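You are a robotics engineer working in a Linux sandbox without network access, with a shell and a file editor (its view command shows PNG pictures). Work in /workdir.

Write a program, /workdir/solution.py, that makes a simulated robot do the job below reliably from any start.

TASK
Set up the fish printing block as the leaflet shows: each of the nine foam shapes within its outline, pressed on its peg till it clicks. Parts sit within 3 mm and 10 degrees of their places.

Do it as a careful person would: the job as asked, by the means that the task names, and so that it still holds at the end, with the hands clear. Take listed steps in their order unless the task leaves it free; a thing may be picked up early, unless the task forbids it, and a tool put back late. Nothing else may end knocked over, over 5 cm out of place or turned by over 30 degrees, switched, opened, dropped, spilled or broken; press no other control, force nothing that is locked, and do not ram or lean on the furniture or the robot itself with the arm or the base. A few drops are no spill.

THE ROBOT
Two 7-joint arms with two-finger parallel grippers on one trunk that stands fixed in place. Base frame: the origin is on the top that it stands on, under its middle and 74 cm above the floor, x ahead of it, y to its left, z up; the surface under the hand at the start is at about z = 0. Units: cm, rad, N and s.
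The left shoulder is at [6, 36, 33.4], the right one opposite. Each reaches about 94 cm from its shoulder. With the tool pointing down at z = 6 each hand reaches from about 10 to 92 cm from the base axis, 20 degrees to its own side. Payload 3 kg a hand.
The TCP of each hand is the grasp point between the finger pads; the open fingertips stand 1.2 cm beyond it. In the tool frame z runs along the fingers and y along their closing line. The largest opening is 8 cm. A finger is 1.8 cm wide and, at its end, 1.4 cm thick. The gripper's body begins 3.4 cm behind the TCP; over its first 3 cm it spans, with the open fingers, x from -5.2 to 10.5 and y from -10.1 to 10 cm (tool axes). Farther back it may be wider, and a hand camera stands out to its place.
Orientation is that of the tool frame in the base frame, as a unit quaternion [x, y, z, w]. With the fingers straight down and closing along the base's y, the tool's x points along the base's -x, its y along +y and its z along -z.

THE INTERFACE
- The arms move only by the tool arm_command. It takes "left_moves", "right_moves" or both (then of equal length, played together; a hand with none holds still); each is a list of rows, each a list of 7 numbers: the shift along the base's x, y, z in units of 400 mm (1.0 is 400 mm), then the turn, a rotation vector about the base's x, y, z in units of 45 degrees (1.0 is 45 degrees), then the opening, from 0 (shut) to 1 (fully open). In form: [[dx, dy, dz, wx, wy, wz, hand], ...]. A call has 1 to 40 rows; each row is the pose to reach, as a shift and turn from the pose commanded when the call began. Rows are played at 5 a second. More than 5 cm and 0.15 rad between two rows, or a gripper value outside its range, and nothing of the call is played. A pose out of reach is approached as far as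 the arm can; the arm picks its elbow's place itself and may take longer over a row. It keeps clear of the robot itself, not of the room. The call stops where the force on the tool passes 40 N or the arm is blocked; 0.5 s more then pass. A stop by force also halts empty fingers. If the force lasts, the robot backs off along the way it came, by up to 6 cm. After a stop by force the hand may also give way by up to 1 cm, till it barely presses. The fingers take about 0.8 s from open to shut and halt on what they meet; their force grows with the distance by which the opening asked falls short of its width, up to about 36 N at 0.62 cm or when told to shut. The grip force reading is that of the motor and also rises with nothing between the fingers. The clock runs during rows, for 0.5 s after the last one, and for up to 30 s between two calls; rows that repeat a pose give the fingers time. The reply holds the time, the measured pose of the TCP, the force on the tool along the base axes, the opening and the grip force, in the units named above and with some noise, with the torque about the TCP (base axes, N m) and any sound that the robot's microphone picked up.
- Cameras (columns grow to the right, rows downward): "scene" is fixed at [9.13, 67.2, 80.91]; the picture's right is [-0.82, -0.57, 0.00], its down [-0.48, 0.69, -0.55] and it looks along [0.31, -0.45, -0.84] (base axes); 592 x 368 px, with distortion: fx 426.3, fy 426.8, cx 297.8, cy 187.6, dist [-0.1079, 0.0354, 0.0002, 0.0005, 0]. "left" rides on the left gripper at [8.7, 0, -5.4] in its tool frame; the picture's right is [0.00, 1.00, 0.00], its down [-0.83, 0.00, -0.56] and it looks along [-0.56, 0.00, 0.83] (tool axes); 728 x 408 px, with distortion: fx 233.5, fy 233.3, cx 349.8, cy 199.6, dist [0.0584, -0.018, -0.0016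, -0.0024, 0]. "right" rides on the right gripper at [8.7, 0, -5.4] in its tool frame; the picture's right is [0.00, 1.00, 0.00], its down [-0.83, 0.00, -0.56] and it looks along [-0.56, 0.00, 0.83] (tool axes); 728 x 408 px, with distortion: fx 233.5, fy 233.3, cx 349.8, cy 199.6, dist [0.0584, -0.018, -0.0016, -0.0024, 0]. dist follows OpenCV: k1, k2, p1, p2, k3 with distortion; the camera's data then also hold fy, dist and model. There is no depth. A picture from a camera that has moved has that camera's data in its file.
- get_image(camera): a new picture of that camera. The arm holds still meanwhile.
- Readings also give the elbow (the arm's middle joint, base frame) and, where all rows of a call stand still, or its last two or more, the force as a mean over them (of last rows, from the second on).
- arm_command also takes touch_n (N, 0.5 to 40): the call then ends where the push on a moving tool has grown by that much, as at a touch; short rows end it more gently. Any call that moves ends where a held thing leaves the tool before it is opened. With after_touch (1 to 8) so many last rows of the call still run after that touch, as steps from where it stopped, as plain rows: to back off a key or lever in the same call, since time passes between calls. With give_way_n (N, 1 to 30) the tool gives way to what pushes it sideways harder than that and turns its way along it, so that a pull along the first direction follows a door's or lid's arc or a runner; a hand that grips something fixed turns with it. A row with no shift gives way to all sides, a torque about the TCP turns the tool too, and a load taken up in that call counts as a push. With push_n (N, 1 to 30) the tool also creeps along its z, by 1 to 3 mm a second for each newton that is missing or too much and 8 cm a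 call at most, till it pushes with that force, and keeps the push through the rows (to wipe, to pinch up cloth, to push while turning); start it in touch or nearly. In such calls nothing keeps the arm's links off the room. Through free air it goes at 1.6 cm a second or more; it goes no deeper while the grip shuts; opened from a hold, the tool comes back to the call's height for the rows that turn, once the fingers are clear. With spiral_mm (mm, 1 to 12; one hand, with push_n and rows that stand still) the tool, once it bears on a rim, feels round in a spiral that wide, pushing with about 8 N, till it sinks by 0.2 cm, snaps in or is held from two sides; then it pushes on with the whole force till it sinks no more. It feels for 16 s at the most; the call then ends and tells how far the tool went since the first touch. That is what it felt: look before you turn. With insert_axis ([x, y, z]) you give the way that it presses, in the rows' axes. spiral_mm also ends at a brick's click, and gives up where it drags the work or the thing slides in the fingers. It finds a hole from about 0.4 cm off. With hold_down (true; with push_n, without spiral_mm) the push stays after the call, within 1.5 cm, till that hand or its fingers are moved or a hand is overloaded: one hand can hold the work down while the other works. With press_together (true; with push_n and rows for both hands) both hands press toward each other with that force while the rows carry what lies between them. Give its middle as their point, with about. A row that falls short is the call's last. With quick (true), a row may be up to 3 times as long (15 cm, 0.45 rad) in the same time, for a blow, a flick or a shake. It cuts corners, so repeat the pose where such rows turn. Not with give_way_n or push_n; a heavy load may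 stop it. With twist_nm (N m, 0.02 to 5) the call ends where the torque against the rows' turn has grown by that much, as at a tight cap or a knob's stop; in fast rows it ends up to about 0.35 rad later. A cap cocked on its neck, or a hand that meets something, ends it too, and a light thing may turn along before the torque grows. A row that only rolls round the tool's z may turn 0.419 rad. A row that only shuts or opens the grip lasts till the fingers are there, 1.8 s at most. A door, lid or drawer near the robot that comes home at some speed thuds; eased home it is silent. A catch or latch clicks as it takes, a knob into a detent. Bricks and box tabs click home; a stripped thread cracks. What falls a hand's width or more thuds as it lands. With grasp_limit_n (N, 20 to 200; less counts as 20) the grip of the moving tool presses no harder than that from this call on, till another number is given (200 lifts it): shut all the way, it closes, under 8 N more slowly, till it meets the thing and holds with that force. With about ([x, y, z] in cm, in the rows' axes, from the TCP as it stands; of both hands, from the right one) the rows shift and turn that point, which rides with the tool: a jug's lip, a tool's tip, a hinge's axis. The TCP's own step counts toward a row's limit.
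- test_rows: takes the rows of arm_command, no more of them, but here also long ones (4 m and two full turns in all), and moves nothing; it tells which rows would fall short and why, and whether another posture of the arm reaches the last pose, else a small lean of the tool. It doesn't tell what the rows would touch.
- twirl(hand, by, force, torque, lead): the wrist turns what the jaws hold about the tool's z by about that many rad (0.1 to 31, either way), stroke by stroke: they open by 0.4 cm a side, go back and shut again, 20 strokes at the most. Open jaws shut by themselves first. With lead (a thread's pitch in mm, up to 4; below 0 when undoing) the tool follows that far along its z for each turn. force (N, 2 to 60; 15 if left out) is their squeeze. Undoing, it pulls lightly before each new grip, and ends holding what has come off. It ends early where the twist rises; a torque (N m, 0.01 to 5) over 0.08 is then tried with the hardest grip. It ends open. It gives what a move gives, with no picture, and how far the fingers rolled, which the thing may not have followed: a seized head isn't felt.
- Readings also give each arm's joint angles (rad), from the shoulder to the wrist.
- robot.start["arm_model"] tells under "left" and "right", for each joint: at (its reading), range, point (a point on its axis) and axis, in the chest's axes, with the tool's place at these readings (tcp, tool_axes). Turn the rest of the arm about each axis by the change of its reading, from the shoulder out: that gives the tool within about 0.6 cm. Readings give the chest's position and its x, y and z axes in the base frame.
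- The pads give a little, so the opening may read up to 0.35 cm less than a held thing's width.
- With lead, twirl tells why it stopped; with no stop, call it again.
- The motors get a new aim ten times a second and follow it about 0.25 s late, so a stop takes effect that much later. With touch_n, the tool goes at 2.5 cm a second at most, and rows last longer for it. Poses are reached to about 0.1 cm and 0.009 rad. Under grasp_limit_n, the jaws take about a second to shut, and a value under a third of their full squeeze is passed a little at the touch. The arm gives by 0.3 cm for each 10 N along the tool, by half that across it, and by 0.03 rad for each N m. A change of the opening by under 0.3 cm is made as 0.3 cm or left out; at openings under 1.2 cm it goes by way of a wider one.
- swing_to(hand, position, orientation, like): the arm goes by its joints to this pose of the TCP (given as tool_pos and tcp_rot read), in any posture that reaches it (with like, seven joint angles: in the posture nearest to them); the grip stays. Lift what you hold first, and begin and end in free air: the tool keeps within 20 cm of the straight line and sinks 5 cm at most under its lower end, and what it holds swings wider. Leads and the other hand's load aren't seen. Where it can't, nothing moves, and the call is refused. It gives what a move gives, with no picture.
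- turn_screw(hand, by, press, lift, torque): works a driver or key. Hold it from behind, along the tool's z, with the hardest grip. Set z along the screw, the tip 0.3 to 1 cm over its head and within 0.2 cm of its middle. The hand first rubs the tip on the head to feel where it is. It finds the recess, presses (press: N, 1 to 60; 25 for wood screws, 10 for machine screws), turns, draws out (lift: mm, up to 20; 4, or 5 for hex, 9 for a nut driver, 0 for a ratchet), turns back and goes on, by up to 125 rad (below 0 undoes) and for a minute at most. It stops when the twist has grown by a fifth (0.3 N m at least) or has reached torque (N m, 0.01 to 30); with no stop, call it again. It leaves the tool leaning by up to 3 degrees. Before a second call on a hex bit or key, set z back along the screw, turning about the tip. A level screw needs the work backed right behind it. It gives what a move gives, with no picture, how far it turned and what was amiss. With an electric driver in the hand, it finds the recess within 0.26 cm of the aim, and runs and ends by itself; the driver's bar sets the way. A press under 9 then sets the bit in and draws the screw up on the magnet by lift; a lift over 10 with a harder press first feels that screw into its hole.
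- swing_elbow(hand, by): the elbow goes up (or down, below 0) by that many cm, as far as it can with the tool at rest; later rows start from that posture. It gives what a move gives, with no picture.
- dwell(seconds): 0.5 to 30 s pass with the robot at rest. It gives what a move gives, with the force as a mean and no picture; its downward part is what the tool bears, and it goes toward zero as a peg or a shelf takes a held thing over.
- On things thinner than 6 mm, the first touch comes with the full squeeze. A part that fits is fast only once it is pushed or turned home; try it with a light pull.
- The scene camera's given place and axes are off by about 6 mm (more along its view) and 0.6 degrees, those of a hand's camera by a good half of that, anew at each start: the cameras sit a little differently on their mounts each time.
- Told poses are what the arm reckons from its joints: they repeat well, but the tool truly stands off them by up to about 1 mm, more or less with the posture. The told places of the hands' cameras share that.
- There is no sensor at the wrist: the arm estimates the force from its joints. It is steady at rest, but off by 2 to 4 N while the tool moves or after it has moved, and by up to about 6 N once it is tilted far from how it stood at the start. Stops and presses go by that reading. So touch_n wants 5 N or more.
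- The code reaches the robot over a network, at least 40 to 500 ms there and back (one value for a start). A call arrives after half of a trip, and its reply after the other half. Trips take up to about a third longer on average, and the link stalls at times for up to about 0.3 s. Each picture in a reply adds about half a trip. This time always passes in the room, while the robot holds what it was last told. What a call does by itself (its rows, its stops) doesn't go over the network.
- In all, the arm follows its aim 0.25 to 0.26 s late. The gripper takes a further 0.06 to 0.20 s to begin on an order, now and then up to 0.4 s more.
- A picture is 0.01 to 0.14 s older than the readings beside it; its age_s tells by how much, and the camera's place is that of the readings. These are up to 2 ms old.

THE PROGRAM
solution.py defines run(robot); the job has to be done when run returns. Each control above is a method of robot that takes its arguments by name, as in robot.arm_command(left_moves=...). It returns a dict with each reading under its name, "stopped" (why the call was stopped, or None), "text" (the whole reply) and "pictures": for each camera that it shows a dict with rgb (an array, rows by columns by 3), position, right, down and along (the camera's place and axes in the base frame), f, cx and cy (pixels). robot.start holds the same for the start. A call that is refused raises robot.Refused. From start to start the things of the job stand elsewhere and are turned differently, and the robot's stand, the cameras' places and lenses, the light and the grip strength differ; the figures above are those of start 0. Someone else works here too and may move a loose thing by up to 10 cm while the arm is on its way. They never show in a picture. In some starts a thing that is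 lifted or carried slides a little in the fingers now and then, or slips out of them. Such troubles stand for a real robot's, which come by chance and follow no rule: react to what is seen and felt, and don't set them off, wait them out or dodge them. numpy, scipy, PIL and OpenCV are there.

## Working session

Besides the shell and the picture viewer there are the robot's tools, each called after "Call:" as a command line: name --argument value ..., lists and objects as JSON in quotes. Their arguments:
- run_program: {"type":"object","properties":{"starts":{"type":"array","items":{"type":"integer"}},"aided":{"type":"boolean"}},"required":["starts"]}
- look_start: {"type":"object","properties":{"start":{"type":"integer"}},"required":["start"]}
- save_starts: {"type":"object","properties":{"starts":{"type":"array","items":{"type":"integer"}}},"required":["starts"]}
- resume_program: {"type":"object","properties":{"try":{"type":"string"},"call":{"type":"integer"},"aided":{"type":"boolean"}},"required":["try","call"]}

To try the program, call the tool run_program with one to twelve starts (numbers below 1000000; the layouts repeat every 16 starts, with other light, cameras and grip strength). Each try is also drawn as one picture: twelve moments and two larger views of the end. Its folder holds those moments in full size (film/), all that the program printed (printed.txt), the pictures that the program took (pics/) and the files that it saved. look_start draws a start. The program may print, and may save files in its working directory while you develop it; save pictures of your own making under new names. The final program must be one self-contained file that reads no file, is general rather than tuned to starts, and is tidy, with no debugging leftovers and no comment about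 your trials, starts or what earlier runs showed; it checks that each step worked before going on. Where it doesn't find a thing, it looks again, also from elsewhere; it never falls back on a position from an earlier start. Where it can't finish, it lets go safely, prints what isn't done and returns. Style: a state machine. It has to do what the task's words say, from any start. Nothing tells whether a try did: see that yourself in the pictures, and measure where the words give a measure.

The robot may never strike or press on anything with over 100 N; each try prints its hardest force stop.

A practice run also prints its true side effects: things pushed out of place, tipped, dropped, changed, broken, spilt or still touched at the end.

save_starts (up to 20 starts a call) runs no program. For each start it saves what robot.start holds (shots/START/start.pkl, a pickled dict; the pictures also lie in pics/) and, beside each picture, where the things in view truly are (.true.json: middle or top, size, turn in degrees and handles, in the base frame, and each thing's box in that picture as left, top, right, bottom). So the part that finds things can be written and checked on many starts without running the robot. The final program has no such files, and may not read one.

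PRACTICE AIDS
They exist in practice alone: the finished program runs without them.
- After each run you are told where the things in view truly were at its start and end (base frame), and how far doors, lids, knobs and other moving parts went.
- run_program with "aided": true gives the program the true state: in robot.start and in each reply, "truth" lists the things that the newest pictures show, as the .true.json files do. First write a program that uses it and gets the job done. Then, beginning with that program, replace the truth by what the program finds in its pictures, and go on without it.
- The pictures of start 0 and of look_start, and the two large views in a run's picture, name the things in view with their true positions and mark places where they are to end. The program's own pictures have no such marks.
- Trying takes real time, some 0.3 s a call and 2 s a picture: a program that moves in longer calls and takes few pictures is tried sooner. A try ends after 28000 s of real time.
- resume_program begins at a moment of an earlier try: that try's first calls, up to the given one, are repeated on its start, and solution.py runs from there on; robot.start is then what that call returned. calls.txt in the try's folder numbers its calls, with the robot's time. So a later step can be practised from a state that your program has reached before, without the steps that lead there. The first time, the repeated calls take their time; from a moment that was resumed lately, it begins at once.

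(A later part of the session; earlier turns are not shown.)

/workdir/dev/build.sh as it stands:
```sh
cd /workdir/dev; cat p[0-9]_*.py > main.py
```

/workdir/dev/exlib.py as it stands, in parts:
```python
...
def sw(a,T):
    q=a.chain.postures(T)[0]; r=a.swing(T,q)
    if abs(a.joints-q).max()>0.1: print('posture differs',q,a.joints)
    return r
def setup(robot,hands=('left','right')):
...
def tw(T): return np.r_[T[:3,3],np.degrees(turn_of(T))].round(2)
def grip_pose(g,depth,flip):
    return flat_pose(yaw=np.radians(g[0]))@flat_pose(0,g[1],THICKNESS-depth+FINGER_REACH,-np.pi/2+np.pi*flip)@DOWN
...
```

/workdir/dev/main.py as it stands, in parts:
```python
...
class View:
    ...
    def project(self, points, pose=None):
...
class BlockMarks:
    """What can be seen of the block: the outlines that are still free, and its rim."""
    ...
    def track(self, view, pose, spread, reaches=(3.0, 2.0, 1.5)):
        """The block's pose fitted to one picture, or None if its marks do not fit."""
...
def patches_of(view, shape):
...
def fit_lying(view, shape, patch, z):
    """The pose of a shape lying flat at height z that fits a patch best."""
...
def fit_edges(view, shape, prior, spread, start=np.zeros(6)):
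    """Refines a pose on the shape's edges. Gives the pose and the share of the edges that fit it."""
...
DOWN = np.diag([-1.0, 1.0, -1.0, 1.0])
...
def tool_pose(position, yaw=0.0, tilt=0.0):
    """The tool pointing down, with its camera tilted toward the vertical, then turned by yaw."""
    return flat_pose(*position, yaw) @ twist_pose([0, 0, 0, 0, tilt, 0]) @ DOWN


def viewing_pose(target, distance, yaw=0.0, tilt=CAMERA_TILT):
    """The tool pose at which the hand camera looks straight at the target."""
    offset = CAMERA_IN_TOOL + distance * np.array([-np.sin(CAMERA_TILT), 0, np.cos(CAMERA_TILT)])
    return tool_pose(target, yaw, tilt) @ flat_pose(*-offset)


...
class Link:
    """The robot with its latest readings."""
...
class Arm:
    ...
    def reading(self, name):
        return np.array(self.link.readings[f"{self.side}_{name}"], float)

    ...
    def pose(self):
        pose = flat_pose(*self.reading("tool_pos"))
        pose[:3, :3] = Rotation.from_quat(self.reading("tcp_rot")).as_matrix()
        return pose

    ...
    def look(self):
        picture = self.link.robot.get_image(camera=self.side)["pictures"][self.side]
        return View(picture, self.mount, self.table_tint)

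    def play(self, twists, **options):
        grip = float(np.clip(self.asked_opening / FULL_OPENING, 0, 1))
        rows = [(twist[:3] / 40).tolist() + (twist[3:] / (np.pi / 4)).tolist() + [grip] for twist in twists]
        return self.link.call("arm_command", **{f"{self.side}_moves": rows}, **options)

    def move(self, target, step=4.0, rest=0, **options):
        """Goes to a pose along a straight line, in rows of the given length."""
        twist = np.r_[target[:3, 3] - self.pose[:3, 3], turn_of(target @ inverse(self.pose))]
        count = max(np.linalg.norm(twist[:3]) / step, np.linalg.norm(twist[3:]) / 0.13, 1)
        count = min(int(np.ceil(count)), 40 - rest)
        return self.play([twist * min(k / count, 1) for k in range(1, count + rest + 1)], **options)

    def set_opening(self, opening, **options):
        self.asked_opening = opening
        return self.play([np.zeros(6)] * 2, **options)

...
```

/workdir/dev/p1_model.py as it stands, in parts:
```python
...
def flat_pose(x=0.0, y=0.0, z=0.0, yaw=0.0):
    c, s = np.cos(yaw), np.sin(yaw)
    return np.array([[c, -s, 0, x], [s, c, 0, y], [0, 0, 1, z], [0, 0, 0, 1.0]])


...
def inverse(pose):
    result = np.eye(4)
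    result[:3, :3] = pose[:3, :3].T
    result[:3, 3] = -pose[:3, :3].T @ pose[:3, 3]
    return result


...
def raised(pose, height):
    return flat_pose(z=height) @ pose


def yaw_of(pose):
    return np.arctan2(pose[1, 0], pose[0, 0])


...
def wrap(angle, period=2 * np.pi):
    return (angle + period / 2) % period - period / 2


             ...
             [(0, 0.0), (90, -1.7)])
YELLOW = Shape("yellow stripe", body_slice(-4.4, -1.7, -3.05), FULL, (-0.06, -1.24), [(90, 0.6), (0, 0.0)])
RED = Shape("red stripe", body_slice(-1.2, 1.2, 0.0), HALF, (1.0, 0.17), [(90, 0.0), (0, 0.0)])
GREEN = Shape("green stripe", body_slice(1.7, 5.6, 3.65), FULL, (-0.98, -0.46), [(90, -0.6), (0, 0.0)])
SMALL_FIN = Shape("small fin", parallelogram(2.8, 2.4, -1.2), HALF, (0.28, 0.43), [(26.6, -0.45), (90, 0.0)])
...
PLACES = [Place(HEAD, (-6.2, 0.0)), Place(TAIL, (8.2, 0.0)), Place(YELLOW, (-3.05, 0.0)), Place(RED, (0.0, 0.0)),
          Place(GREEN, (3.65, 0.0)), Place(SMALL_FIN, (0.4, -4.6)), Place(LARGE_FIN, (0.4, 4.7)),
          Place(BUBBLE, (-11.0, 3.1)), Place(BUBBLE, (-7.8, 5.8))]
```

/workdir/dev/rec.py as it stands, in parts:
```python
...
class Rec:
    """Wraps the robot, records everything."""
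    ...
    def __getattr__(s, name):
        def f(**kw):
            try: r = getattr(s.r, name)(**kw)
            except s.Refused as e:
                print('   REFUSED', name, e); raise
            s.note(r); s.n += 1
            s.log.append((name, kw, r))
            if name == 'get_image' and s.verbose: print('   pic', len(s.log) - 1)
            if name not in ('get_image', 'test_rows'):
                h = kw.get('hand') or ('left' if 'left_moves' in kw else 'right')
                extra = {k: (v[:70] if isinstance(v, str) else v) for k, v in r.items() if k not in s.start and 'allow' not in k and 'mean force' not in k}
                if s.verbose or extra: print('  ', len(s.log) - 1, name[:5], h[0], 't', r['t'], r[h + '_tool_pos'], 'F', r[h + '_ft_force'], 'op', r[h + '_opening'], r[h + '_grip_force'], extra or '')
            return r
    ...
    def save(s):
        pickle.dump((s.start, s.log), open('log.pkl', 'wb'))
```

```bash
cd /workdir; cat runs/009_start2/printed.txt | head -120; ls runs/009_start2 runs/009_start2/film; cat shots/2/pics/000_scene.true.json | head -80
```

```text
left mount [ 0.163 -0.289  0.007] [0.037 0.04  0.022] block [38.163  1.253  2.671] -86.00504361644249 0.1206369743765178
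===== yellow stripe
in hand [0.02 0.   0.   0.   0.   0.01] 0.7878787878787878 4.96
block [ 0.02 -0.02  0.01  0.11 -0.03 -0.03]
in hand [ 0.15  0.    0.   -0.    0.    0.16] 1.0
settled 4 [0.019 0.079 0.048]
      gap [-0.03  0.09  0.59] [ 0.8 -1.2 -1.9] 
      gap [-0.03  0.09  0.58] [ 0.3 -0.7  0.7] 
      gap [-0.03  0.09  0.59] [-0.7  0.2  4.1] 
      gap [-0.03  0.1   0.59] [-1.3  0.9  6.8] 
      gap [-0.02  0.1   0.58] [-1.9  1.7  9.4] 
      gap [-0.01  0.11  0.57] [-2.5  0.9 13.5] 
      gap [-0.    0.12  0.58] [-3.   1.4 16.2] 
      gap [0.01 0.13 0.58] [-3.7  2.1 19.1] 
      gap [0.02 0.14 0.58] [-3.5  2.7 21.1] 
      gap [0.01 0.14 0.58] [-1.6  3.9 22.6] 
      gap [0.03 0.15 0.57] [-3.1  5.5 27.2] 
      gap [0.06 0.17 0.43] [-6.2  5.  29. ] 
      gap [0.08 0.19 0.42] [-1.9  3.4 27.4] 
      gap [0.09 0.19 0.41] [-4.2  5.  31.8] 
placed [0. 0. 0. 0. 0. 0.] 0.0
===== red stripe
in hand [-0.04  0.05  0.   -0.    0.    0.37] 0.851063829787234 5.51
Traceback (most recent call last):
  File "solution.py", line 7, in run
    try: ex(robot)
         ~~^^^^^^^
  File "solution.py", line 27, in ex
    marks=BlockMarks(done); b=marks.track(v,a.block,[.5,.5,.05,.002,.002,.02]); print('block',tw(inverse(a.block)@b))
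                                                                                                 ~~~~~~~~~~~~~~~~^~
ValueError: matmul: Input operand 1 does not have enough dimensions (has 0, gufunc core with signature (n?,k),(k,m?)->(n?,m?) requires 1)
runs/009_start2:
calls.txt
film
film.png
log.pkl
pics
printed.txt
solution.py

runs/009_start2/film:
00_0s.png
01_6s.png
02_11s.png
03_22s.png
04_29s.png
05_34s.png
06_39s.png
07_44s.png
08_49s.png
09_61s.png
10_72s.png
11_72s.png
{"time_s": 0.0, "things": [{"name": "printing block", "centre": [38.1, 1.3, 1.7], "size": [27.0, 17.0, 3.4], "yaw": -86.0, "tilt": 0, "foot_top_z": [0.0, 3.4], "box": [258, 160, 347, 242]}, {"name": "fish head", "centre": [13.6, -13.1, 0.9], "size": [3.5, 3.9, 1.7], "yaw": 134.0, "tilt": 0, "foot_top_z": [0.0, 1.7], "box": [397, 185, 411, 199]}, {"name": "yellow stripe", "centre": [43.6, 26.0, 0.9], "size": [2.7, 5.4, 1.7], "yaw": 52.0, "tilt": 0, "foot_top_z": [0.0, 1.7], "box": [236, 245, 254, 267]}, {"name": "red stripe", "centre": [30.1, -19.9, 0.9], "size": [2.4, 5.6, 1.7], "yaw": -128.0, "tilt": 0, "foot_top_z": [0.0, 1.7], "box": [347, 156, 364, 171]}, {"name": "green stripe", "centre": [18.2, 0.5, 0.9], "size": [3.9, 5.4, 1.7], "yaw": -174.0, "tilt": 0, "foot_top_z": [0.0, 1.7], "box": [365, 208, 383, 225]}, {"name": "fish tail", "centre": [26.0, 31.8, 0.9], "size": [4.2, 5.4, 1.7], "yaw": -116.0, "tilt": 0, "foot_top_z": [0.0, 1.7], "box": [291, 287, 317, 312]}, {"name": "large fin", "centre": [45.5, -25.3, 0.9], "size": [6.0, 2.6, 1.7], "yaw": -11.0, "tilt": 0, "foot_top_z": [0.0, 1.7], "box": [307, 137, 326, 148]}, {"name": "small fin", "centre": [51.0, 35.2, 0.9], "size": [4.0, 2.4, 1.7], "yaw": -49.0, "tilt": 0, "foot_top_z": [0.0, 1.7], "box": [193, 264, 205, 283]}, {"name": "bubble",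 "centre": [24.5, -0.7, 0.9], "size": [2.6, 2.6, 1.7], "yaw": -102.0, "tilt": 0, "foot_top_z": [0.0, 1.7], "box": [349, 203, 358, 213]}, {"name": "bubble", "centre": [30.0, -26.5, 0.9], "size": [2.6, 2.6, 1.7], "yaw": 25.0, "tilt": 0, "foot_top_z": [0.0, 1.7], "box": [357, 148, 365, 157]}, {"name": "printing block leaflet", "centre": [66.6, 5.8, 13.3], "size": [42.0, 19.3, 26.5], "yaw": -94.0, "tilt": 0, "foot_top_z": [0.0, 26.5], "box": [120, 70, 276, 242]}]}
```

View /workdir/start0/pics/000_scene.png

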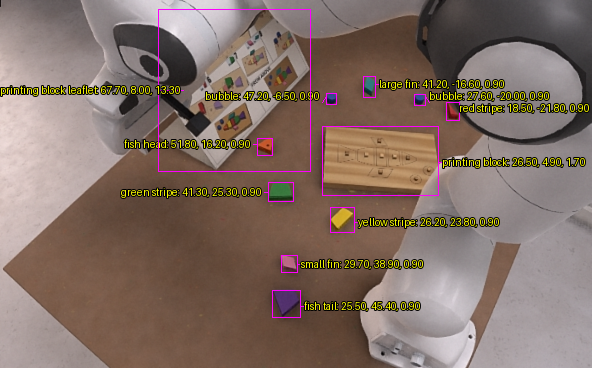

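```bash
cd /workdir; sed -i 's/\[(90, 0.6), (0, 0.0)\]/[(90, -0.95), (0, 0.0)]/; s/\[(90, -0.6), (0, 0.0)\]/[(90, 1.35), (0, 0.0)]/' dev/p1_model.py; sh dev/build.sh; cat > solution.py <<'E'
import sys; sys.path.insert(0, '/workdir/dev')
from exlib import *
import main
main.SWELL=0.5
def run(robot):
    robot=Rec(robot,True)
    try: ex(robot)
    finally: robot.save()
def ex(robot):
    robot.verbose=False
    link,arms=setup(robot,('left',))
    a=arms['left']; done=[]
    for pl,name,depth,mode in ((PLACES[2],'yellow stripe',1.3,'top'),(PLACES[3],'red stripe',1.3,'top'),(PLACES[4],'green stripe',1.3,'top'),(PLACES[5],'small fin',1.3,'top')):
        sh=pl.shape; robot.verbose=False; print('=====',name)
        c=np.array(robot.truth[name]['centre']); table=a.block[2,3]-2.6
        P=flat_pose(c[0],c[1],table,np.radians(robot.truth[name]['yaw']))
        G=min([grip_pose(sh.grips[0],depth,f) for f in (0,1)],key=lambda G:abs(wrap(yaw_of(P@G@DOWN))))
        sw(a,raised(P@G,20)); a.move(raised(P@G,7)); v=a.look()
        p=min(patches_of(v,sh),key=lambda p:np.linalg.norm(p.middle-v.project(c))); T=fit_lying(v,sh,p,table); T,q=fit_edges(v,sh,T,[1,1,0,0,0,.2])
        if abs(wrap(yaw_of(T)-yaw_of(P)))>1.5: T=T@flat_pose(yaw=np.pi)
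        a.asked_opening=7.4; a.move(raised(T@G,2.5)); a.move(T@G,step=1.0); a.look()
        a.set_opening(0); a.look(); H=inverse(a.pose)@T; w=a.opening
        a.move(raised(a.pose,7)); v=a.look()
        T2,q=fit_edges(v,sh,a.pose@H,[.3,.3,0,0,0,.1]); print('in hand',tw(inverse(a.pose@H)@T2),q,w)
        a.move(raised(a.pose,12))
        goal=min([a.block@pl.pose@flat_pose(yaw=y) for y in np.arange(0,6,sh.period)],key=lambda g:abs(wrap(yaw_of(g@G@DOWN)-0.5)))
        sw(a,raised(goal@inverse(H),18)); a.move(raised(goal@inverse(H),6)); v=a.look()
        marks=BlockMarks(done); b=marks.track(v,a.block,[.5,.5,.05,.002,.002,.02]); print('block',tw(inverse(a.block)@b))
        T2,q=fit_edges(v,sh,a.pose@H,[.3,.3,0,0,0,.1]); print('in hand',tw(inverse(a.pose@H)@T2),q); H=inverse(a.pose)@T2
        goal=b@inverse(a.block)@goal
        gap=lambda:(inverse(goal)@a.pose@H)[:3,3].round(2)
        a.move(raised(goal@inverse(H),2.5)); print(gap()); a.move(raised(goal@inverse(H),1.2),step=0.5); print(gap())
        def push(n,ref):
            for k in range(n):
                r=a.play([np.array([0,0,-0.12,0,0,0])]); print('      gap',ref(),a.reading('ft_force'),r.get('heard',''))
                if abs(a.reading('ft_force')[2])>33 or 'heard' in r: break
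        a.move(raised(goal@inverse(H),0.45),step=0.15,touch_n=6); print('      gap',gap(),a.reading('ft_force'))
        a.look()
        a.set_opening(w+0.6); a.look(); a.move(raised(a.pose,7)); v=a.look()
        T2,q=fit_edges(v,sh,goal,[0.05,0.05,1,0.05,0.05,.1]); print('released',tw(inverse(goal)@T2),q)
        top=flat_pose(*(goal[:3,3]+[0,0,2.9]-a.pose[:3,3]))@a.pose
        a.asked_opening=0; a.move(raised(top,2)); a.move(raised(top,0.6))
        push(20,lambda:(a.pose-top)[:3,3].round(2)); a.asked_opening=8; a.move(raised(top,6)); v=a.look()
        T2,q=fit_edges(v,sh,goal,[0.05,0.05,1,0.05,0.05,.1]); print('placed',tw(inverse(goal)@T2),q)
        done.append(pl); a.move(raised(a.pose,12))
E
```

```text
(no output)
```

Call:
run_program --starts '[2]' --aided true

```text
start 2: the program ran to its end; ended at 186 s after 167 calls; force stops 0; side effects: none; picture: runs/010_start2/film.png
truly, at the start (base frame, cm): printing block middle [38.1, 1.3, 1.7], turned -86.0 degrees; fish head middle [13.6, -13.1, 0.9], turned 134.0 degrees; yellow stripe middle [43.6, 26.0, 0.9], turned 52.0 degrees; red stripe middle [30.1, -19.9, 0.9], turned -128.0 degrees; green stripe middle [18.2, 0.5, 0.9], turned -174.0 degrees; fish tail middle [26.0, 31.8, 0.9], turned -116.0 degrees; large fin middle [45.5, -25.3, 0.9], turned -11.0 degrees; small fin middle [51.0, 35.2, 0.9], turned -49.0 degrees; bubble middle [24.5, -0.7, 0.9], turned -102.0 degrees; bubble middle [30.0, -26.5, 0.9], turned 25.0 degrees; printing block leaflet middle [66.6, 5.8, 13.3], turned -94.0 degrees
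truly, at the end (base frame, cm): printing block middle [38.2, 1.3, 1.7], turned -86.0 degrees; fish head middle [13.6, -13.1, 0.9], turned 134.0 degrees; yellow stripe middle [37.9, 4.3, 3.5], turned -86.0 degrees; red stripe middle [38.2, 1.3, 3.5], turned -86.0 degrees; green stripe middle [38.4, -2.3, 3.5], turned -87.0 degrees; fish tail middle [26.0, 31.8, 0.9], turned -116.0 degrees; large fin middle [45.5, -25.3, 0.9], turned -11.0 degrees; small fin middle [33.6, 0.6, 3.5], turned -86.0 degrees; bubble middle [24.5, -0.7, 0.9], turned -102.0 degrees; bubble middle [30.0, -26.5, 0.9], turned 25.0 degrees; printing block leaflet middle [66.6, 5.8, 13.3], turned -94.0 degrees
[-1.   3.7 16.9] snap
placed [-0.18  0.   -0.27 -0.52  0.15  0.17] 0.8723404255319149
===== green stripe
in hand [-0.   -0.    0.    0.    0.   -0.15] 0.8095238095238095 5.29
block [ 0.01 -0.05 -0.03  0.06 -0.08 -0.  ]
in hand [ 0.11 -0.08  0.   -0.    0.   -0.31] 0.7230769230769231
[0.05 0.05 2.41]
[0.04 0.02 1.26]
   107 arm_c l t 129.0 [38.33, -0.97, 4.96] F [0.5, -2.2, -0.2] op 5.29 33.1 {'stopped in row 6 (left hand)': 'the force on the tool changed by as much as was asked; the commanded p'}
      gap [-0.03  0.    0.66] [ 0.5 -2.2 -0.2]
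released [ 0.04 -0.01  0.02 -1.58 -2.47  0.39] 0.9047619047619048
      gap [ 0.   -0.04  0.49] [-0.1 -1.2  0. ] 
      gap [ 0.01 -0.03  0.32] [-0.5 -1.2  0.2] 
      gap [ 0.01 -0.03  0.22] [-0.5 -0.9  0.1] 
      gap [ 0.   -0.03  0.12] [-0.2 -1.1 -0.2] 
      gap [ 0.01 -0.03  0.07] [-0.3 -0.4  2.5] 
      gap [ 0.01 -0.02  0.08] [-0.7  0.5  5.6] 
      gap [ 0.01 -0.02  0.08] [-0.8  1.3  8.4] 
      gap [ 0.02 -0.02  0.07] [-1.2  2.1 10.9] 
      gap [ 0.02 -0.03  0.06] [-1.5  3.  13.7] 
      gap [ 0.02 -0.03  0.05] [-1.6  3.5 16.1] 
   125 arm_c l t 143.6 [38.38, -2.43, 5.52] F [-1.5, 4.6, 17.7] op 0.0 25.6 {'heard': 'snap'}
      gap [ 0.01 -0.03 -0.04] [-1.5  4.6 17.7] snap
placed [ 0.02  0.01 -0.09 -2.32 -1.04  1.28] 0.9841269841269841
===== small fin
in hand [ 0.04  0.04  0.   -0.    0.   -0.45] 0.9230769230769231 2.44
block [ 0.03 -0.02 -0.01 -0.01 -0.04  0.02]
in hand [ 0.08  0.02  0.    0.   -0.   -0.35] 0.7924528301886793
[0.03 0.03 2.48]
[0.03 0.01 1.24]
   145 arm_c l t 169.6 [33.23, 0.32, 4.81] F [0.8, -0.6, -0.3] op 2.44 33.6 {'stopped in row 6 (left hand)': 'the force on the tool changed by as much as was asked; the commanded p'}
      gap [ 0.03 -0.02  0.55] [ 0.8 -0.6 -0.3]
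released [0.01 0.01 0.24 2.14 0.06 0.74] 0.975
      gap [ 0.02 -0.05  0.47] [-0.1 -0.4  0.6] 
      gap [ 0.02 -0.05  0.39] [ 0.2 -0.3  0.5] 
      gap [ 0.   -0.04  0.24] [ 0.2 -0.3  0.3] 
      gap [ 0.   -0.06  0.12] [ 0.4 -0.4  0.4] 
      gap [ 0.02 -0.08  0.1 ] [ 0.3 -0.1  2.5] 
      gap [ 0.02 -0.09  0.09] [-0.7  0.6  5.7] 
      gap [ 0.02 -0.11  0.08] [-1.3  1.4  8.6] 
      gap [ 0.01 -0.1   0.08] [-1.1  0.5 10.7] 
      gap [ 0.02 -0.1   0.07] [-2.3  2.1 15.6] 
      gap [ 0.02 -0.09  0.06] [-2.6  2.4 18.2] 
   163 arm_c l t 183.3 [33.63, 0.42, 5.55] F [-3.9, 4.2, 19.4] op 0.0 25.6 {'heard': 'snap'}
      gap [ 0.04 -0.08 -0.03] [-3.9  4.2 19.4] snap
placed [-0.01 -0.01  0.05  0.55  0.29  0.4 ] 0.9791666666666666
```

```bash
cd /workdir; head -50 runs/010_start2/printed.txt; python -c "
import pickle
s,l=pickle.load(open('runs/010_start2/log.pkl','rb'))
print([i for i,e in enumerate(l) if e[0]=='get_image'])
for i in (107,125): print(l[i][2]['text'])
"
```

```text
left mount [ 0.148 -0.287 -0.007] [ 0.033  0.091 -0.063] block [38.16   1.253  2.686] -85.91271456046472 0.11132299125051075
===== yellow stripe
in hand [-0.01  0.01  0.   -0.   -0.   -0.02] 0.7083333333333334 5.29
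posture differs [ 0.804 -0.106 -0.008  2.503  0.     0.744 -0.703] [ 0.703 -0.106  0.093  2.503  0.017  0.747 -0.709]
block [ 0.02 -0.01 -0.02  0.11  0.07 -0.01]
in hand [ 0.1  -0.    0.   -0.   -0.   -0.24] 0.9166666666666666
[ 0.05 -0.03  2.52]
[-0.01  0.    1.25]
      gap [-0.08  0.02  0.36] [ 0.4 -1.3 -1.2]
released [ 0.01  0.04  0.22 -0.33 -6.11  0.04] 0.9558823529411765
      gap [0.08 0.02 0.55] [ 0.4 -1.4  1. ] 
      gap [ 0.04 -0.01  0.38] [ 0.8 -0.1  1.1] 
      gap [ 0.05 -0.02  0.27] [ 0.5 -0.1  1.4] 
      gap [ 0.05 -0.01  0.13] [ 0.3 -0.3  1.6] 
      gap [ 0.05 -0.02  0.1 ] [0.4 0.  1.8] 
      gap [ 0.06 -0.02  0.09] [-0.6  0.9  6.9] 
      gap [ 0.07 -0.02  0.08] [-1.3  1.8  9.5] 
      gap [ 0.08 -0.02  0.08] [-1.9  2.5 12.3] 
      gap [ 0.1  -0.04  0.07] [-2.7  3.1 15. ] 
      gap [ 0.1  -0.04  0.07] [-3.5  3.7 17.7] 
      gap [ 0.1  -0.04  0.06] [-4.2  4.3 20.2] 
   50 arm_c l t 57.0 [38.02, 4.25, 5.57] F [-4.7, 5.1, 22.5] op 0.0 25.7 {'heard': 'snap'}
      gap [ 0.09 -0.03 -0.01] [-4.7  5.1 22.5] snap
placed [ 0.02  0.    0.02  0.41 -3.34  0.34] 0.8939393939393939
===== red stripe
in hand [0.04 0.03 0.   0.   0.   0.36] 0.9148936170212766 5.55
block [ 0.03 -0.04 -0.04  0.03 -0.06 -0.02]
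in hand [-0.04 -0.06  0.   -0.   -0.    0.38] 0.7446808510638298
[0.02 0.02 2.51]
[0.   0.02 1.19]
      gap [ 0.04 -0.05  0.61] [0.5 1.  3.5]
released [-0.01 -0.08  0.08 -1.78  1.99  2.87] 0.5955056179775281
      gap [-0.01 -0.04  0.56] [ 0.4 -0.8  1.2] 
      gap [-0.   -0.03  0.41] [ 0.3 -1.   1. ] 
      gap [-0.01 -0.06  0.28] [ 0.4 -0.7  1.3] 
      gap [ 0.02 -0.05  0.19] [ 0.2 -0.5  1.4] 
      gap [-0.   -0.04  0.1 ] [ 0.5 -0.3  2.4] 
      gap [-0.   -0.05  0.08] [0.1 0.6 7.2] 
      gap [-0.   -0.05  0.08] [-0.3  1.6 10.1] 
      gap [-0.   -0.05  0.07] [-0.7  2.5 13. ] 
      gap [-0.   -0.06  0.06] [-0.9  3.2 15.9] 
   87 arm_c l t 97.9 [38.12, 1.17, 5.52] F [-1.0, 3.7, 16.9] op 0.0 25.5 {'heard': 'snap'}
      gap [-0.   -0.05 -0.03] [-1.   3.7 16.9] snap
placed [-0.18  0.   -0.27 -0.52  0.15  0.17] 0.8723404255319149
===== green stripe
in hand [-0.   -0.    0.    0.    0.   -0.15] 0.8095238095238095 5.29
block [ 0.01 -0.05 -0.03  0.06 -0.08 -0.  ]
in hand [ 0.11 -0.08  0.   -0.    0.   -0.31] 0.7230769230769231
[0.05 0.05 2.41]
[0.04 0.02 1.26]
[5, 7, 9, 11, 13, 17, 20, 22, 24, 28, 32, 34, 36, 52, 56, 59, 61, 63, 67, 71, 73, 75, 89, 93, 96, 98, 100, 104, 108, 110, 112, 127, 131, 134, 136, 138, 142, 146, 148, 150, 165]
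t: 129.0
left_tool_pos: [38.33, -0.97, 4.96]
left_tcp_rot: [0.734, -0.679, 0.001, 0.001]
left_ft_force: [0.5, -2.2, -0.2]
left_ft_torque: [0.35, 0.17, -0.21]
left_opening: 5.29
left_grip_force: 33.1
left_joint angles: [2.761, -0.97, -2.005, 2.292, -1.316, 0.883, -2.955]
left_elbow: [34.79, 39.51, 48.39]
right_tool_pos: [35.02, -50.04, 30.05]
right_tcp_rot: [0.0, 1.0, 0.001, 0.002]
right_ft_force: [-1.3, -1.7, -0.2]
right_ft_torque: [0.17, -0.21, 0.02]
right_opening: 7.99
right_grip_force: 0.2
right_joint angles: [-0.436, -0.696, -0.017, 2.796, -0.009, 1.04, -0.445]
right_elbow: [-6.69, -30.21, 62.9]
left joints allow a turn about the tool's z of: [0.698, -5.061]
chest position: [0.0, -0.0, 33.41]
chest axes: [[1.0, 0.0, 0.0], [0.0, 1.0, 0.0], [0.0, 0.0, 1.0]]
stopped in row 6 (left hand): the force on the tool changed by as much as was asked; the commanded pose now lies on the row's line, as far along as the tool got
t: 143.6
left_tool_pos: [38.38, -2.43, 5.52]
left_tcp_rot: [0.734, -0.679, 0.002, -0.003]
left_ft_force: [-1.5, 4.6, 17.7]
left_ft_torque: [0.1, 0.19, -0.01]
left_opening: 0.0
left_grip_force: 25.6
left_joint angles: [2.786, -0.995, -1.984, 2.258, -1.318, 0.922, -2.943]
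left_elbow: [35.19, 38.8, 47.8]
right_tool_pos: [35.02, -50.04, 30.06]
right_tcp_rot: [0.0, 1.0, 0.001, 0.002]
right_ft_force: [-1.6, -1.6, -0.5]
right_ft_torque: [0.11, -0.18, 0.01]
right_opening: 7.99
right_grip_force: 0.0
right_joint angles: [-0.436, -0.696, -0.017, 2.796, -0.009, 1.04, -0.445]
right_elbow: [-6.69, -30.21, 62.9]
left joints allow a turn about the tool's z of: [0.698, -4.887]
chest position: [-0.01, -0.0, 33.41]
chest axes: [[1.0, 0.0, 0.0002], [0.0, 1.0, 0.0], [-0.0002, 0.0, 1.0]]
heard: snap
```

View /workdir/runs/010_start2/film.png

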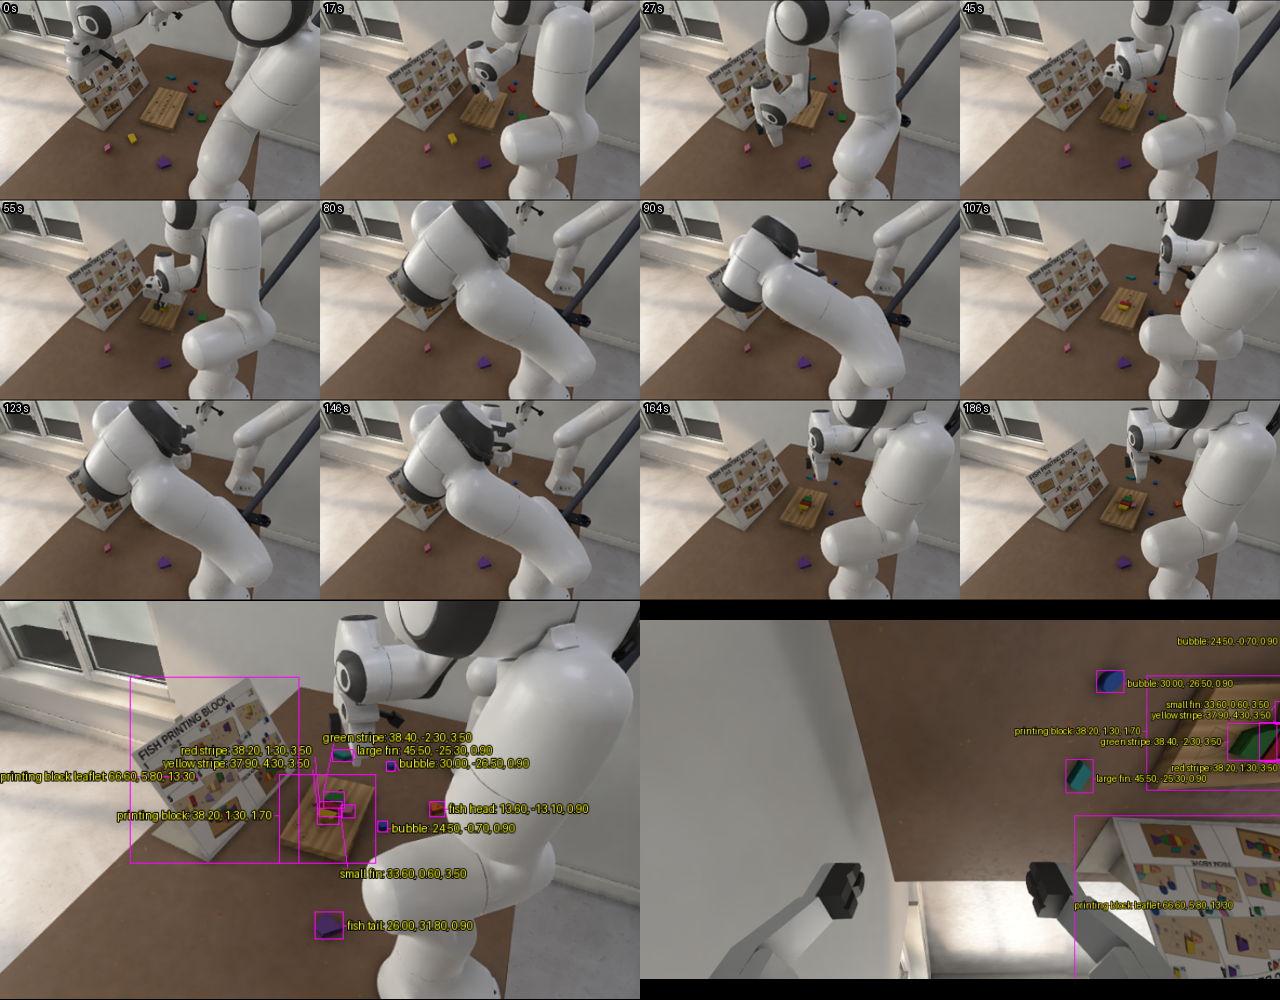

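```bash
cd /workdir; cat > solution.py <<'E'
import sys; sys.path.insert(0, '/workdir/dev')
from exlib import *
import main
def run(robot):
    robot=Rec(robot,False)
    try: ex(robot)
    finally: robot.save()
def ex(robot):
    link=Link(robot); arms={h:Arm(link,h) for h in ('left','right')}
    for h,a in arms.items():
        p=a.pose; a.move(flat_pose(-4,0,max(38-p[2,3],0))@p); sw(a,tool_pose([32,55 if h=='left' else -55,36]))
    for h,a in arms.items():
        sg=1 if h=='left' else -1
        sw(a,viewing_pose([36,16*sg,0],50,0,np.radians(21))); a.look()
        sw(a,viewing_pose([28,18*sg,0],48)); a.look()
        sw(a,tool_pose([32,55*sg,36]))
E
```

```text
(no output)
```

Call:
run_program --starts '[16,17,18,19,20,21,22,23]' --aided true

```text
start 16: the program ran to its end; ended at 23 s after 14 calls; force stops 0; side effects: none; picture: runs/011_start16/film.png
truly, at the start (base frame, cm): printing block middle [26.5, 4.9, 1.7], turned 29.0 degrees; fish head middle [51.8, 16.2, 0.9], turned 98.0 degrees; yellow stripe middle [26.2, 23.8, 0.9], turned 170.0 degrees; red stripe middle [18.5, -21.8, 0.9], turned 29.0 degrees; green stripe middle [41.3, 25.3, 0.9], turned -54.0 degrees; fish tail middle [25.5, 45.4, 0.9], turned 56.0 degrees; large fin middle [41.2, -16.6, 0.9], turned 108.0 degrees; small fin middle [29.7, 38.9, 0.9], turned -160.0 degrees; bubble middle [47.2, -6.5, 0.9], turned -146.0 degrees; bubble middle [27.6, -20.0, 0.9], turned -107.0 degrees; printing block leaflet middle [67.7, 8.0, 13.3], turned -89.0 degrees
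truly, at the end (base frame, cm): printing block middle [26.5, 4.9, 1.7], turned 29.0 degrees; fish head middle [51.8, 16.2, 0.9], turned 98.0 degrees; yellow stripe middle [26.2, 23.8, 0.9], turned 170.0 degrees; red stripe middle [18.5, -21.8, 0.9], turned 29.0 degrees; green stripe middle [41.3, 25.3, 0.9], turned -54.0 degrees; fish tail middle [25.5, 45.4, 0.9], turned 56.0 degrees; large fin middle [41.2, -16.6, 0.9], turned 108.0 degrees; small fin middle [29.7, 38.9, 0.9], turned -160.0 degrees; bubble middle [47.2, -6.5, 0.9], turned -146.0 degrees; bubble middle [27.6, -20.0, 0.9], turned -107.0 degrees

start 17: the program ran to its end; ended at 26 s after 14 calls; force stops 0; side effects: none; picture: runs/011_start17/film.png
truly, at the start (base frame, cm): printing block middle [23.3, 0.0, 1.7], turned 94.0 degrees; fish head middle [40.9, -19.7, 0.9], turned 115.0 degrees; yellow stripe middle [46.1, 11.0, 0.9], turned 59.0 degrees; red stripe middle [37.4, -29.1, 0.9], turned -86.0 degrees; fish tail middle [18.1, 28.6, 0.9], turned 177.0 degrees; large fin middle [26.6, -36.9, 0.9], turned -93.0 degrees; small fin middle [16.5, 19.9, 0.9], turned -18.0 degrees; bubble middle [38.5, -1.8, 0.9], turned -135.0 degrees; bubble middle [36.4, -13.7, 0.9], turned -11.0 degrees; printing block leaflet middle [63.6, 0.1, 13.3], turned -84.0 degrees
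truly, at the end (base frame, cm): printing block middle [23.3, 0.0, 1.7], turned 94.0 degrees; fish head middle [40.9, -19.7, 0.9], turned 115.0 degrees; yellow stripe middle [46.1, 11.0, 0.9], turned 59.0 degrees; red stripe middle [37.4, -29.1, 0.9], turned -86.0 degrees; green stripe middle [37.9, 25.8, 0.9], turned -79.0 degrees; fish tail middle [18.1, 28.6, 0.9], turned 177.0 degrees; large fin middle [26.6, -36.9, 0.9], turned -93.0 degrees; small fin middle [16.5, 19.9, 0.9], turned -18.0 degrees; bubble middle [38.5, -1.8, 0.9], turned -135.0 degrees; bubble middle [36.4, -13.7, 0.9], turned -11.0 degrees

start 18: the program ran to its end; ended at 21 s after 14 calls; force stops 0; side effects: none; picture: runs/011_start18/film.png
truly, at the start (base frame, cm): printing block middle [38.1, 1.3, 1.7], turned -86.0 degrees; fish head middle [13.6, -13.1, 0.9], turned 134.0 degrees; yellow stripe middle [43.6, 26.0, 0.9], turned 52.0 degrees; red stripe middle [30.1, -19.9, 0.9], turned -128.0 degrees; green stripe middle [18.2, 0.5, 0.9], turned -174.0 degrees; fish tail middle [26.0, 31.8, 0.9], turned -116.0 degrees; large fin middle [45.5, -25.3, 0.9], turned -11.0 degrees; small fin middle [51.0, 35.2, 0.9], turned -49.0 degrees; bubble middle [24.5, -0.7, 0.9], turned -102.0 degrees; bubble middle [30.0, -26.5, 0.9], turned 25.0 degrees; printing block leaflet middle [66.6, 5.8, 13.3], turned -94.0 degrees
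truly, at the end (base frame, cm): printing block middle [38.1, 1.3, 1.7], turned -86.0 degrees; fish head middle [13.6, -13.1, 0.9], turned 134.0 degrees; yellow stripe middle [43.6, 26.0, 0.9], turned 52.0 degrees; red stripe middle [30.1, -19.9, 0.9], turned -128.0 degrees; green stripe middle [18.2, 0.5, 0.9], turned -174.0 degrees; fish tail middle [26.0, 31.8, 0.9], turned -116.0 degrees; large fin middle [45.5, -25.3, 0.9], turned -11.0 degrees; small fin middle [51.0, 35.2, 0.9], turned -49.0 degrees; bubble middle [24.5, -0.7, 0.9], turned -102.0 degrees; bubble middle [30.0, -26.5, 0.9], turned 25.0 degrees

start 19: the program ran to its end; ended at 23 s after 14 calls; force stops 0; side effects: none; picture: runs/011_start19/film.png
truly, at the start (base frame, cm): printing block middle [36.9, 0.6, 1.7], turned -97.0 degrees; fish head middle [39.4, -20.8, 0.9], turned -73.0 degrees; yellow stripe middle [39.2, 24.8, 0.9], turned 22.0 degrees; red stripe middle [20.9, -21.1, 0.9], turned -84.0 degrees; green stripe middle [20.2, -9.8, 0.9], turned -121.0 degrees; fish tail middle [20.8, 10.8, 0.9], turned 5.0 degrees; large fin middle [19.9, -0.8, 0.9], turned 22.0 degrees; small fin middle [47.7, 37.2, 0.9], turned -118.0 degrees; bubble middle [50.0, -18.9, 0.9], turned -151.0 degrees; bubble middle [30.1, -39.2, 0.9], turned 13.0 degrees; printing block leaflet middle [65.9, -10.2, 13.3], turned -92.0 degrees
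truly, at the end (base frame, cm): printing block middle [36.9, 0.6, 1.7], turned -97.0 degrees; fish head middle [39.4, -20.8, 0.9], turned -73.0 degrees; yellow stripe middle [39.2, 24.8, 0.9], turned 22.0 degrees; red stripe middle [20.9, -21.1, 0.9], turned -84.0 degrees; green stripe middle [20.2, -9.8, 0.9], turned -121.0 degrees; fish tail middle [20.8, 10.8, 0.9], turned 5.0 degrees; large fin middle [19.9, -0.8, 0.9], turned 22.0 degrees; small fin middle [47.7, 37.2, 0.9], turned -118.0 degrees; bubble middle [50.0, -18.9, 0.9], turned -151.0 degrees; bubble middle [30.1, -39.2, 0.9], turned 13.0 degrees

start 20: the program ran to its end; ended at 21 s after 14 calls; force stops 0; side effects: none; picture: runs/011_start20/film.png
truly, at the start (base frame, cm): printing block middle [26.0, -2.1, 1.7], turned -121.0 degrees; fish head middle [27.5, -29.2, 0.9], turned 83.0 degrees; yellow stripe middle [48.3, 18.4, 0.9], turned -164.0 degrees; red stripe middle [49.1, -40.6, 0.9], turned -48.0 degrees; green stripe middle [17.2, 22.2, 0.9], turned -150.0 degrees; fish tail middle [62.2, 22.7, 0.9], turned 100.0 degrees; large fin middle [34.3, -35.0, 0.9], turned -78.0 degrees; small fin middle [30.3, 32.7, 0.9], turned 135.0 degrees; bubble middle [23.7, -36.5, 0.9], turned -97.0 degrees; bubble middle [49.0, -16.6, 0.9], turned 48.0 degrees; printing block leaflet middle [66.4, -11.4, 13.3], turned -91.0 degrees
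truly, at the end (base frame, cm): printing block middle [26.0, -2.1, 1.7], turned -121.0 degrees; fish head middle [27.5, -29.2, 0.9], turned 83.0 degrees; yellow stripe middle [48.3, 18.4, 0.9], turned -164.0 degrees; red stripe middle [49.1, -40.6, 0.9], turned -48.0 degrees; green stripe middle [17.2, 22.2, 0.9], turned -150.0 degrees; fish tail middle [62.2, 22.7, 0.9], turned 100.0 degrees; large fin middle [34.3, -35.0, 0.9], turned -78.0 degrees; small fin middle [30.3, 32.7, 0.9], turned 135.0 degrees; bubble middle [23.7, -36.5, 0.9], turned -97.0 degrees; bubble middle [49.0, -16.6, 0.9], turned 48.0 degrees

start 21: the program ran to its end; ended at 22 s after 14 calls; force stops 0; side effects: none; picture: runs/011_start21/film.png
truly, at the start (base frame, cm): printing block middle [25.4, 9.5, 1.7], turned 35.0 degrees; fish head middle [49.1, -19.2, 0.9], turned -47.0 degrees; yellow stripe middle [46.4, 30.5, 0.9], turned -140.0 degrees; red stripe middle [37.6, -19.5, 0.9], turned 164.0 degrees; green stripe middle [29.6, 29.8, 0.9], turned -132.0 degrees; fish tail middle [46.7, 14.1, 0.9], turned -90.0 degrees; large fin middle [41.5, -33.2, 0.9], turned 41.0 degrees; small fin middle [38.6, 29.2, 0.9], turned -7.0 degrees; bubble middle [22.0, -17.3, 0.9], turned 146.0 degrees; bubble middle [51.0, -27.5, 0.9], turned 46.0 degrees; printing block leaflet middle [66.7, -5.3, 13.3], turned -95.0 degrees
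truly, at the end (base frame, cm): printing block middle [25.4, 9.5, 1.7], turned 35.0 degrees; fish head middle [49.1, -19.2, 0.9], turned -47.0 degrees; yellow stripe middle [46.4, 30.5, 0.9], turned -140.0 degrees; red stripe middle [37.6, -19.5, 0.9], turned 164.0 degrees; green stripe middle [29.6, 29.8, 0.9], turned -132.0 degrees; fish tail middle [46.7, 14.1, 0.9], turned -90.0 degrees; large fin middle [41.5, -33.2, 0.9], turned 41.0 degrees; small fin middle [38.6, 29.2, 0.9], turned -7.0 degrees; bubble middle [22.0, -17.3, 0.9], turned 146.0 degrees; bubble middle [51.0, -27.5, 0.9], turned 46.0 degrees

start 22: the program ran to its end; ended at 22 s after 14 calls; force stops 0; side effects: none; picture: runs/011_start22/film.png
truly, at the start (base frame, cm): printing block middle [31.3, -2.5, 1.7], turned -81.0 degrees; fish head middle [35.6, -21.2, 0.9], turned -1.0 degrees; yellow stripe middle [35.4, 16.6, 0.9], turned 60.0 degrees; red stripe middle [47.9, -5.0, 0.9], turned 93.0 degrees; green stripe middle [47.0, 3.8, 0.9], turned -138.0 degrees; fish tail middle [14.5, 26.5, 0.9], turned -103.0 degrees; large fin middle [25.0, -25.1, 0.9], turned -110.0 degrees; small fin middle [30.7, 27.0, 0.9], turned 130.0 degrees; bubble middle [9.8, -9.1, 0.9], turned -42.0 degrees; bubble middle [27.3, -34.2, 0.9], turned -5.0 degrees; printing block leaflet middle [62.8, -8.0, 13.3], turned -92.0 degrees
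truly, at the end (base frame, cm): printing block middle [31.3, -2.5, 1.7], turned -81.0 degrees; fish head middle [35.6, -21.2, 0.9], turned -1.0 degrees; yellow stripe middle [35.4, 16.6, 0.9], turned 60.0 degrees; red stripe middle [47.9, -5.0, 0.9], turned 93.0 degrees; green stripe middle [47.0, 3.8, 0.9], turned -138.0 degrees; fish tail middle [14.5, 26.5, 0.9], turned -103.0 degrees; large fin middle [25.0, -25.1, 0.9], turned -110.0 degrees; small fin middle [30.7, 27.0, 0.9], turned 130.0 degrees; bubble middle [9.8, -9.1, 0.9], turned -42.0 degrees; bubble middle [27.3, -34.2, 0.9], turned -5.0 degrees

start 23: the program ran to its end; ended at 21 s after 14 calls; force stops 0; side effects: none; picture: runs/011_start23/film.png
truly, at the start (base frame, cm): printing block middle [25.3, 2.1, 1.7], turned -174.0 degrees; fish head middle [48.5, -21.5, 0.9], turned -119.0 degrees; yellow stripe middle [26.4, 27.8, 0.9], turned 42.0 degrees; red stripe middle [11.1, -14.3, 0.9], turned 13.0 degrees; green stripe middle [40.6, 22.8, 0.9], turned -7.0 degrees; fish tail middle [21.1, 18.7, 0.9], turned 137.0 degrees; large fin middle [26.4, -17.6, 0.9], turned 174.0 degrees; small fin middle [36.2, 36.2, 0.9], turned 72.0 degrees; bubble middle [44.5, -8.9, 0.9], turned 172.0 degrees; bubble middle [60.3, -19.3, 0.9], turned 43.0 degrees; printing block leaflet middle [63.0, 8.2, 13.3], turned -79.0 degrees
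truly, at the end (base frame, cm): printing block middle [25.3, 2.1, 1.7], turned -174.0 degrees; fish head middle [48.5, -21.5, 0.9], turned -119.0 degrees; yellow stripe middle [26.4, 27.8, 0.9], turned 42.0 degrees; red stripe middle [11.1, -14.3, 0.9], turned 13.0 degrees; green stripe middle [40.6, 22.8, 0.9], turned -7.0 degrees; fish tail middle [21.1, 18.7, 0.9], turned 137.0 degrees; large fin middle [26.4, -17.6, 0.9], turned 174.0 degrees; small fin middle [36.2, 36.2, 0.9], turned 72.0 degrees; bubble middle [44.5, -8.9, 0.9], turned 172.0 degrees; bubble middle [60.3, -19.3, 0.9], turned 43.0 degrees
```

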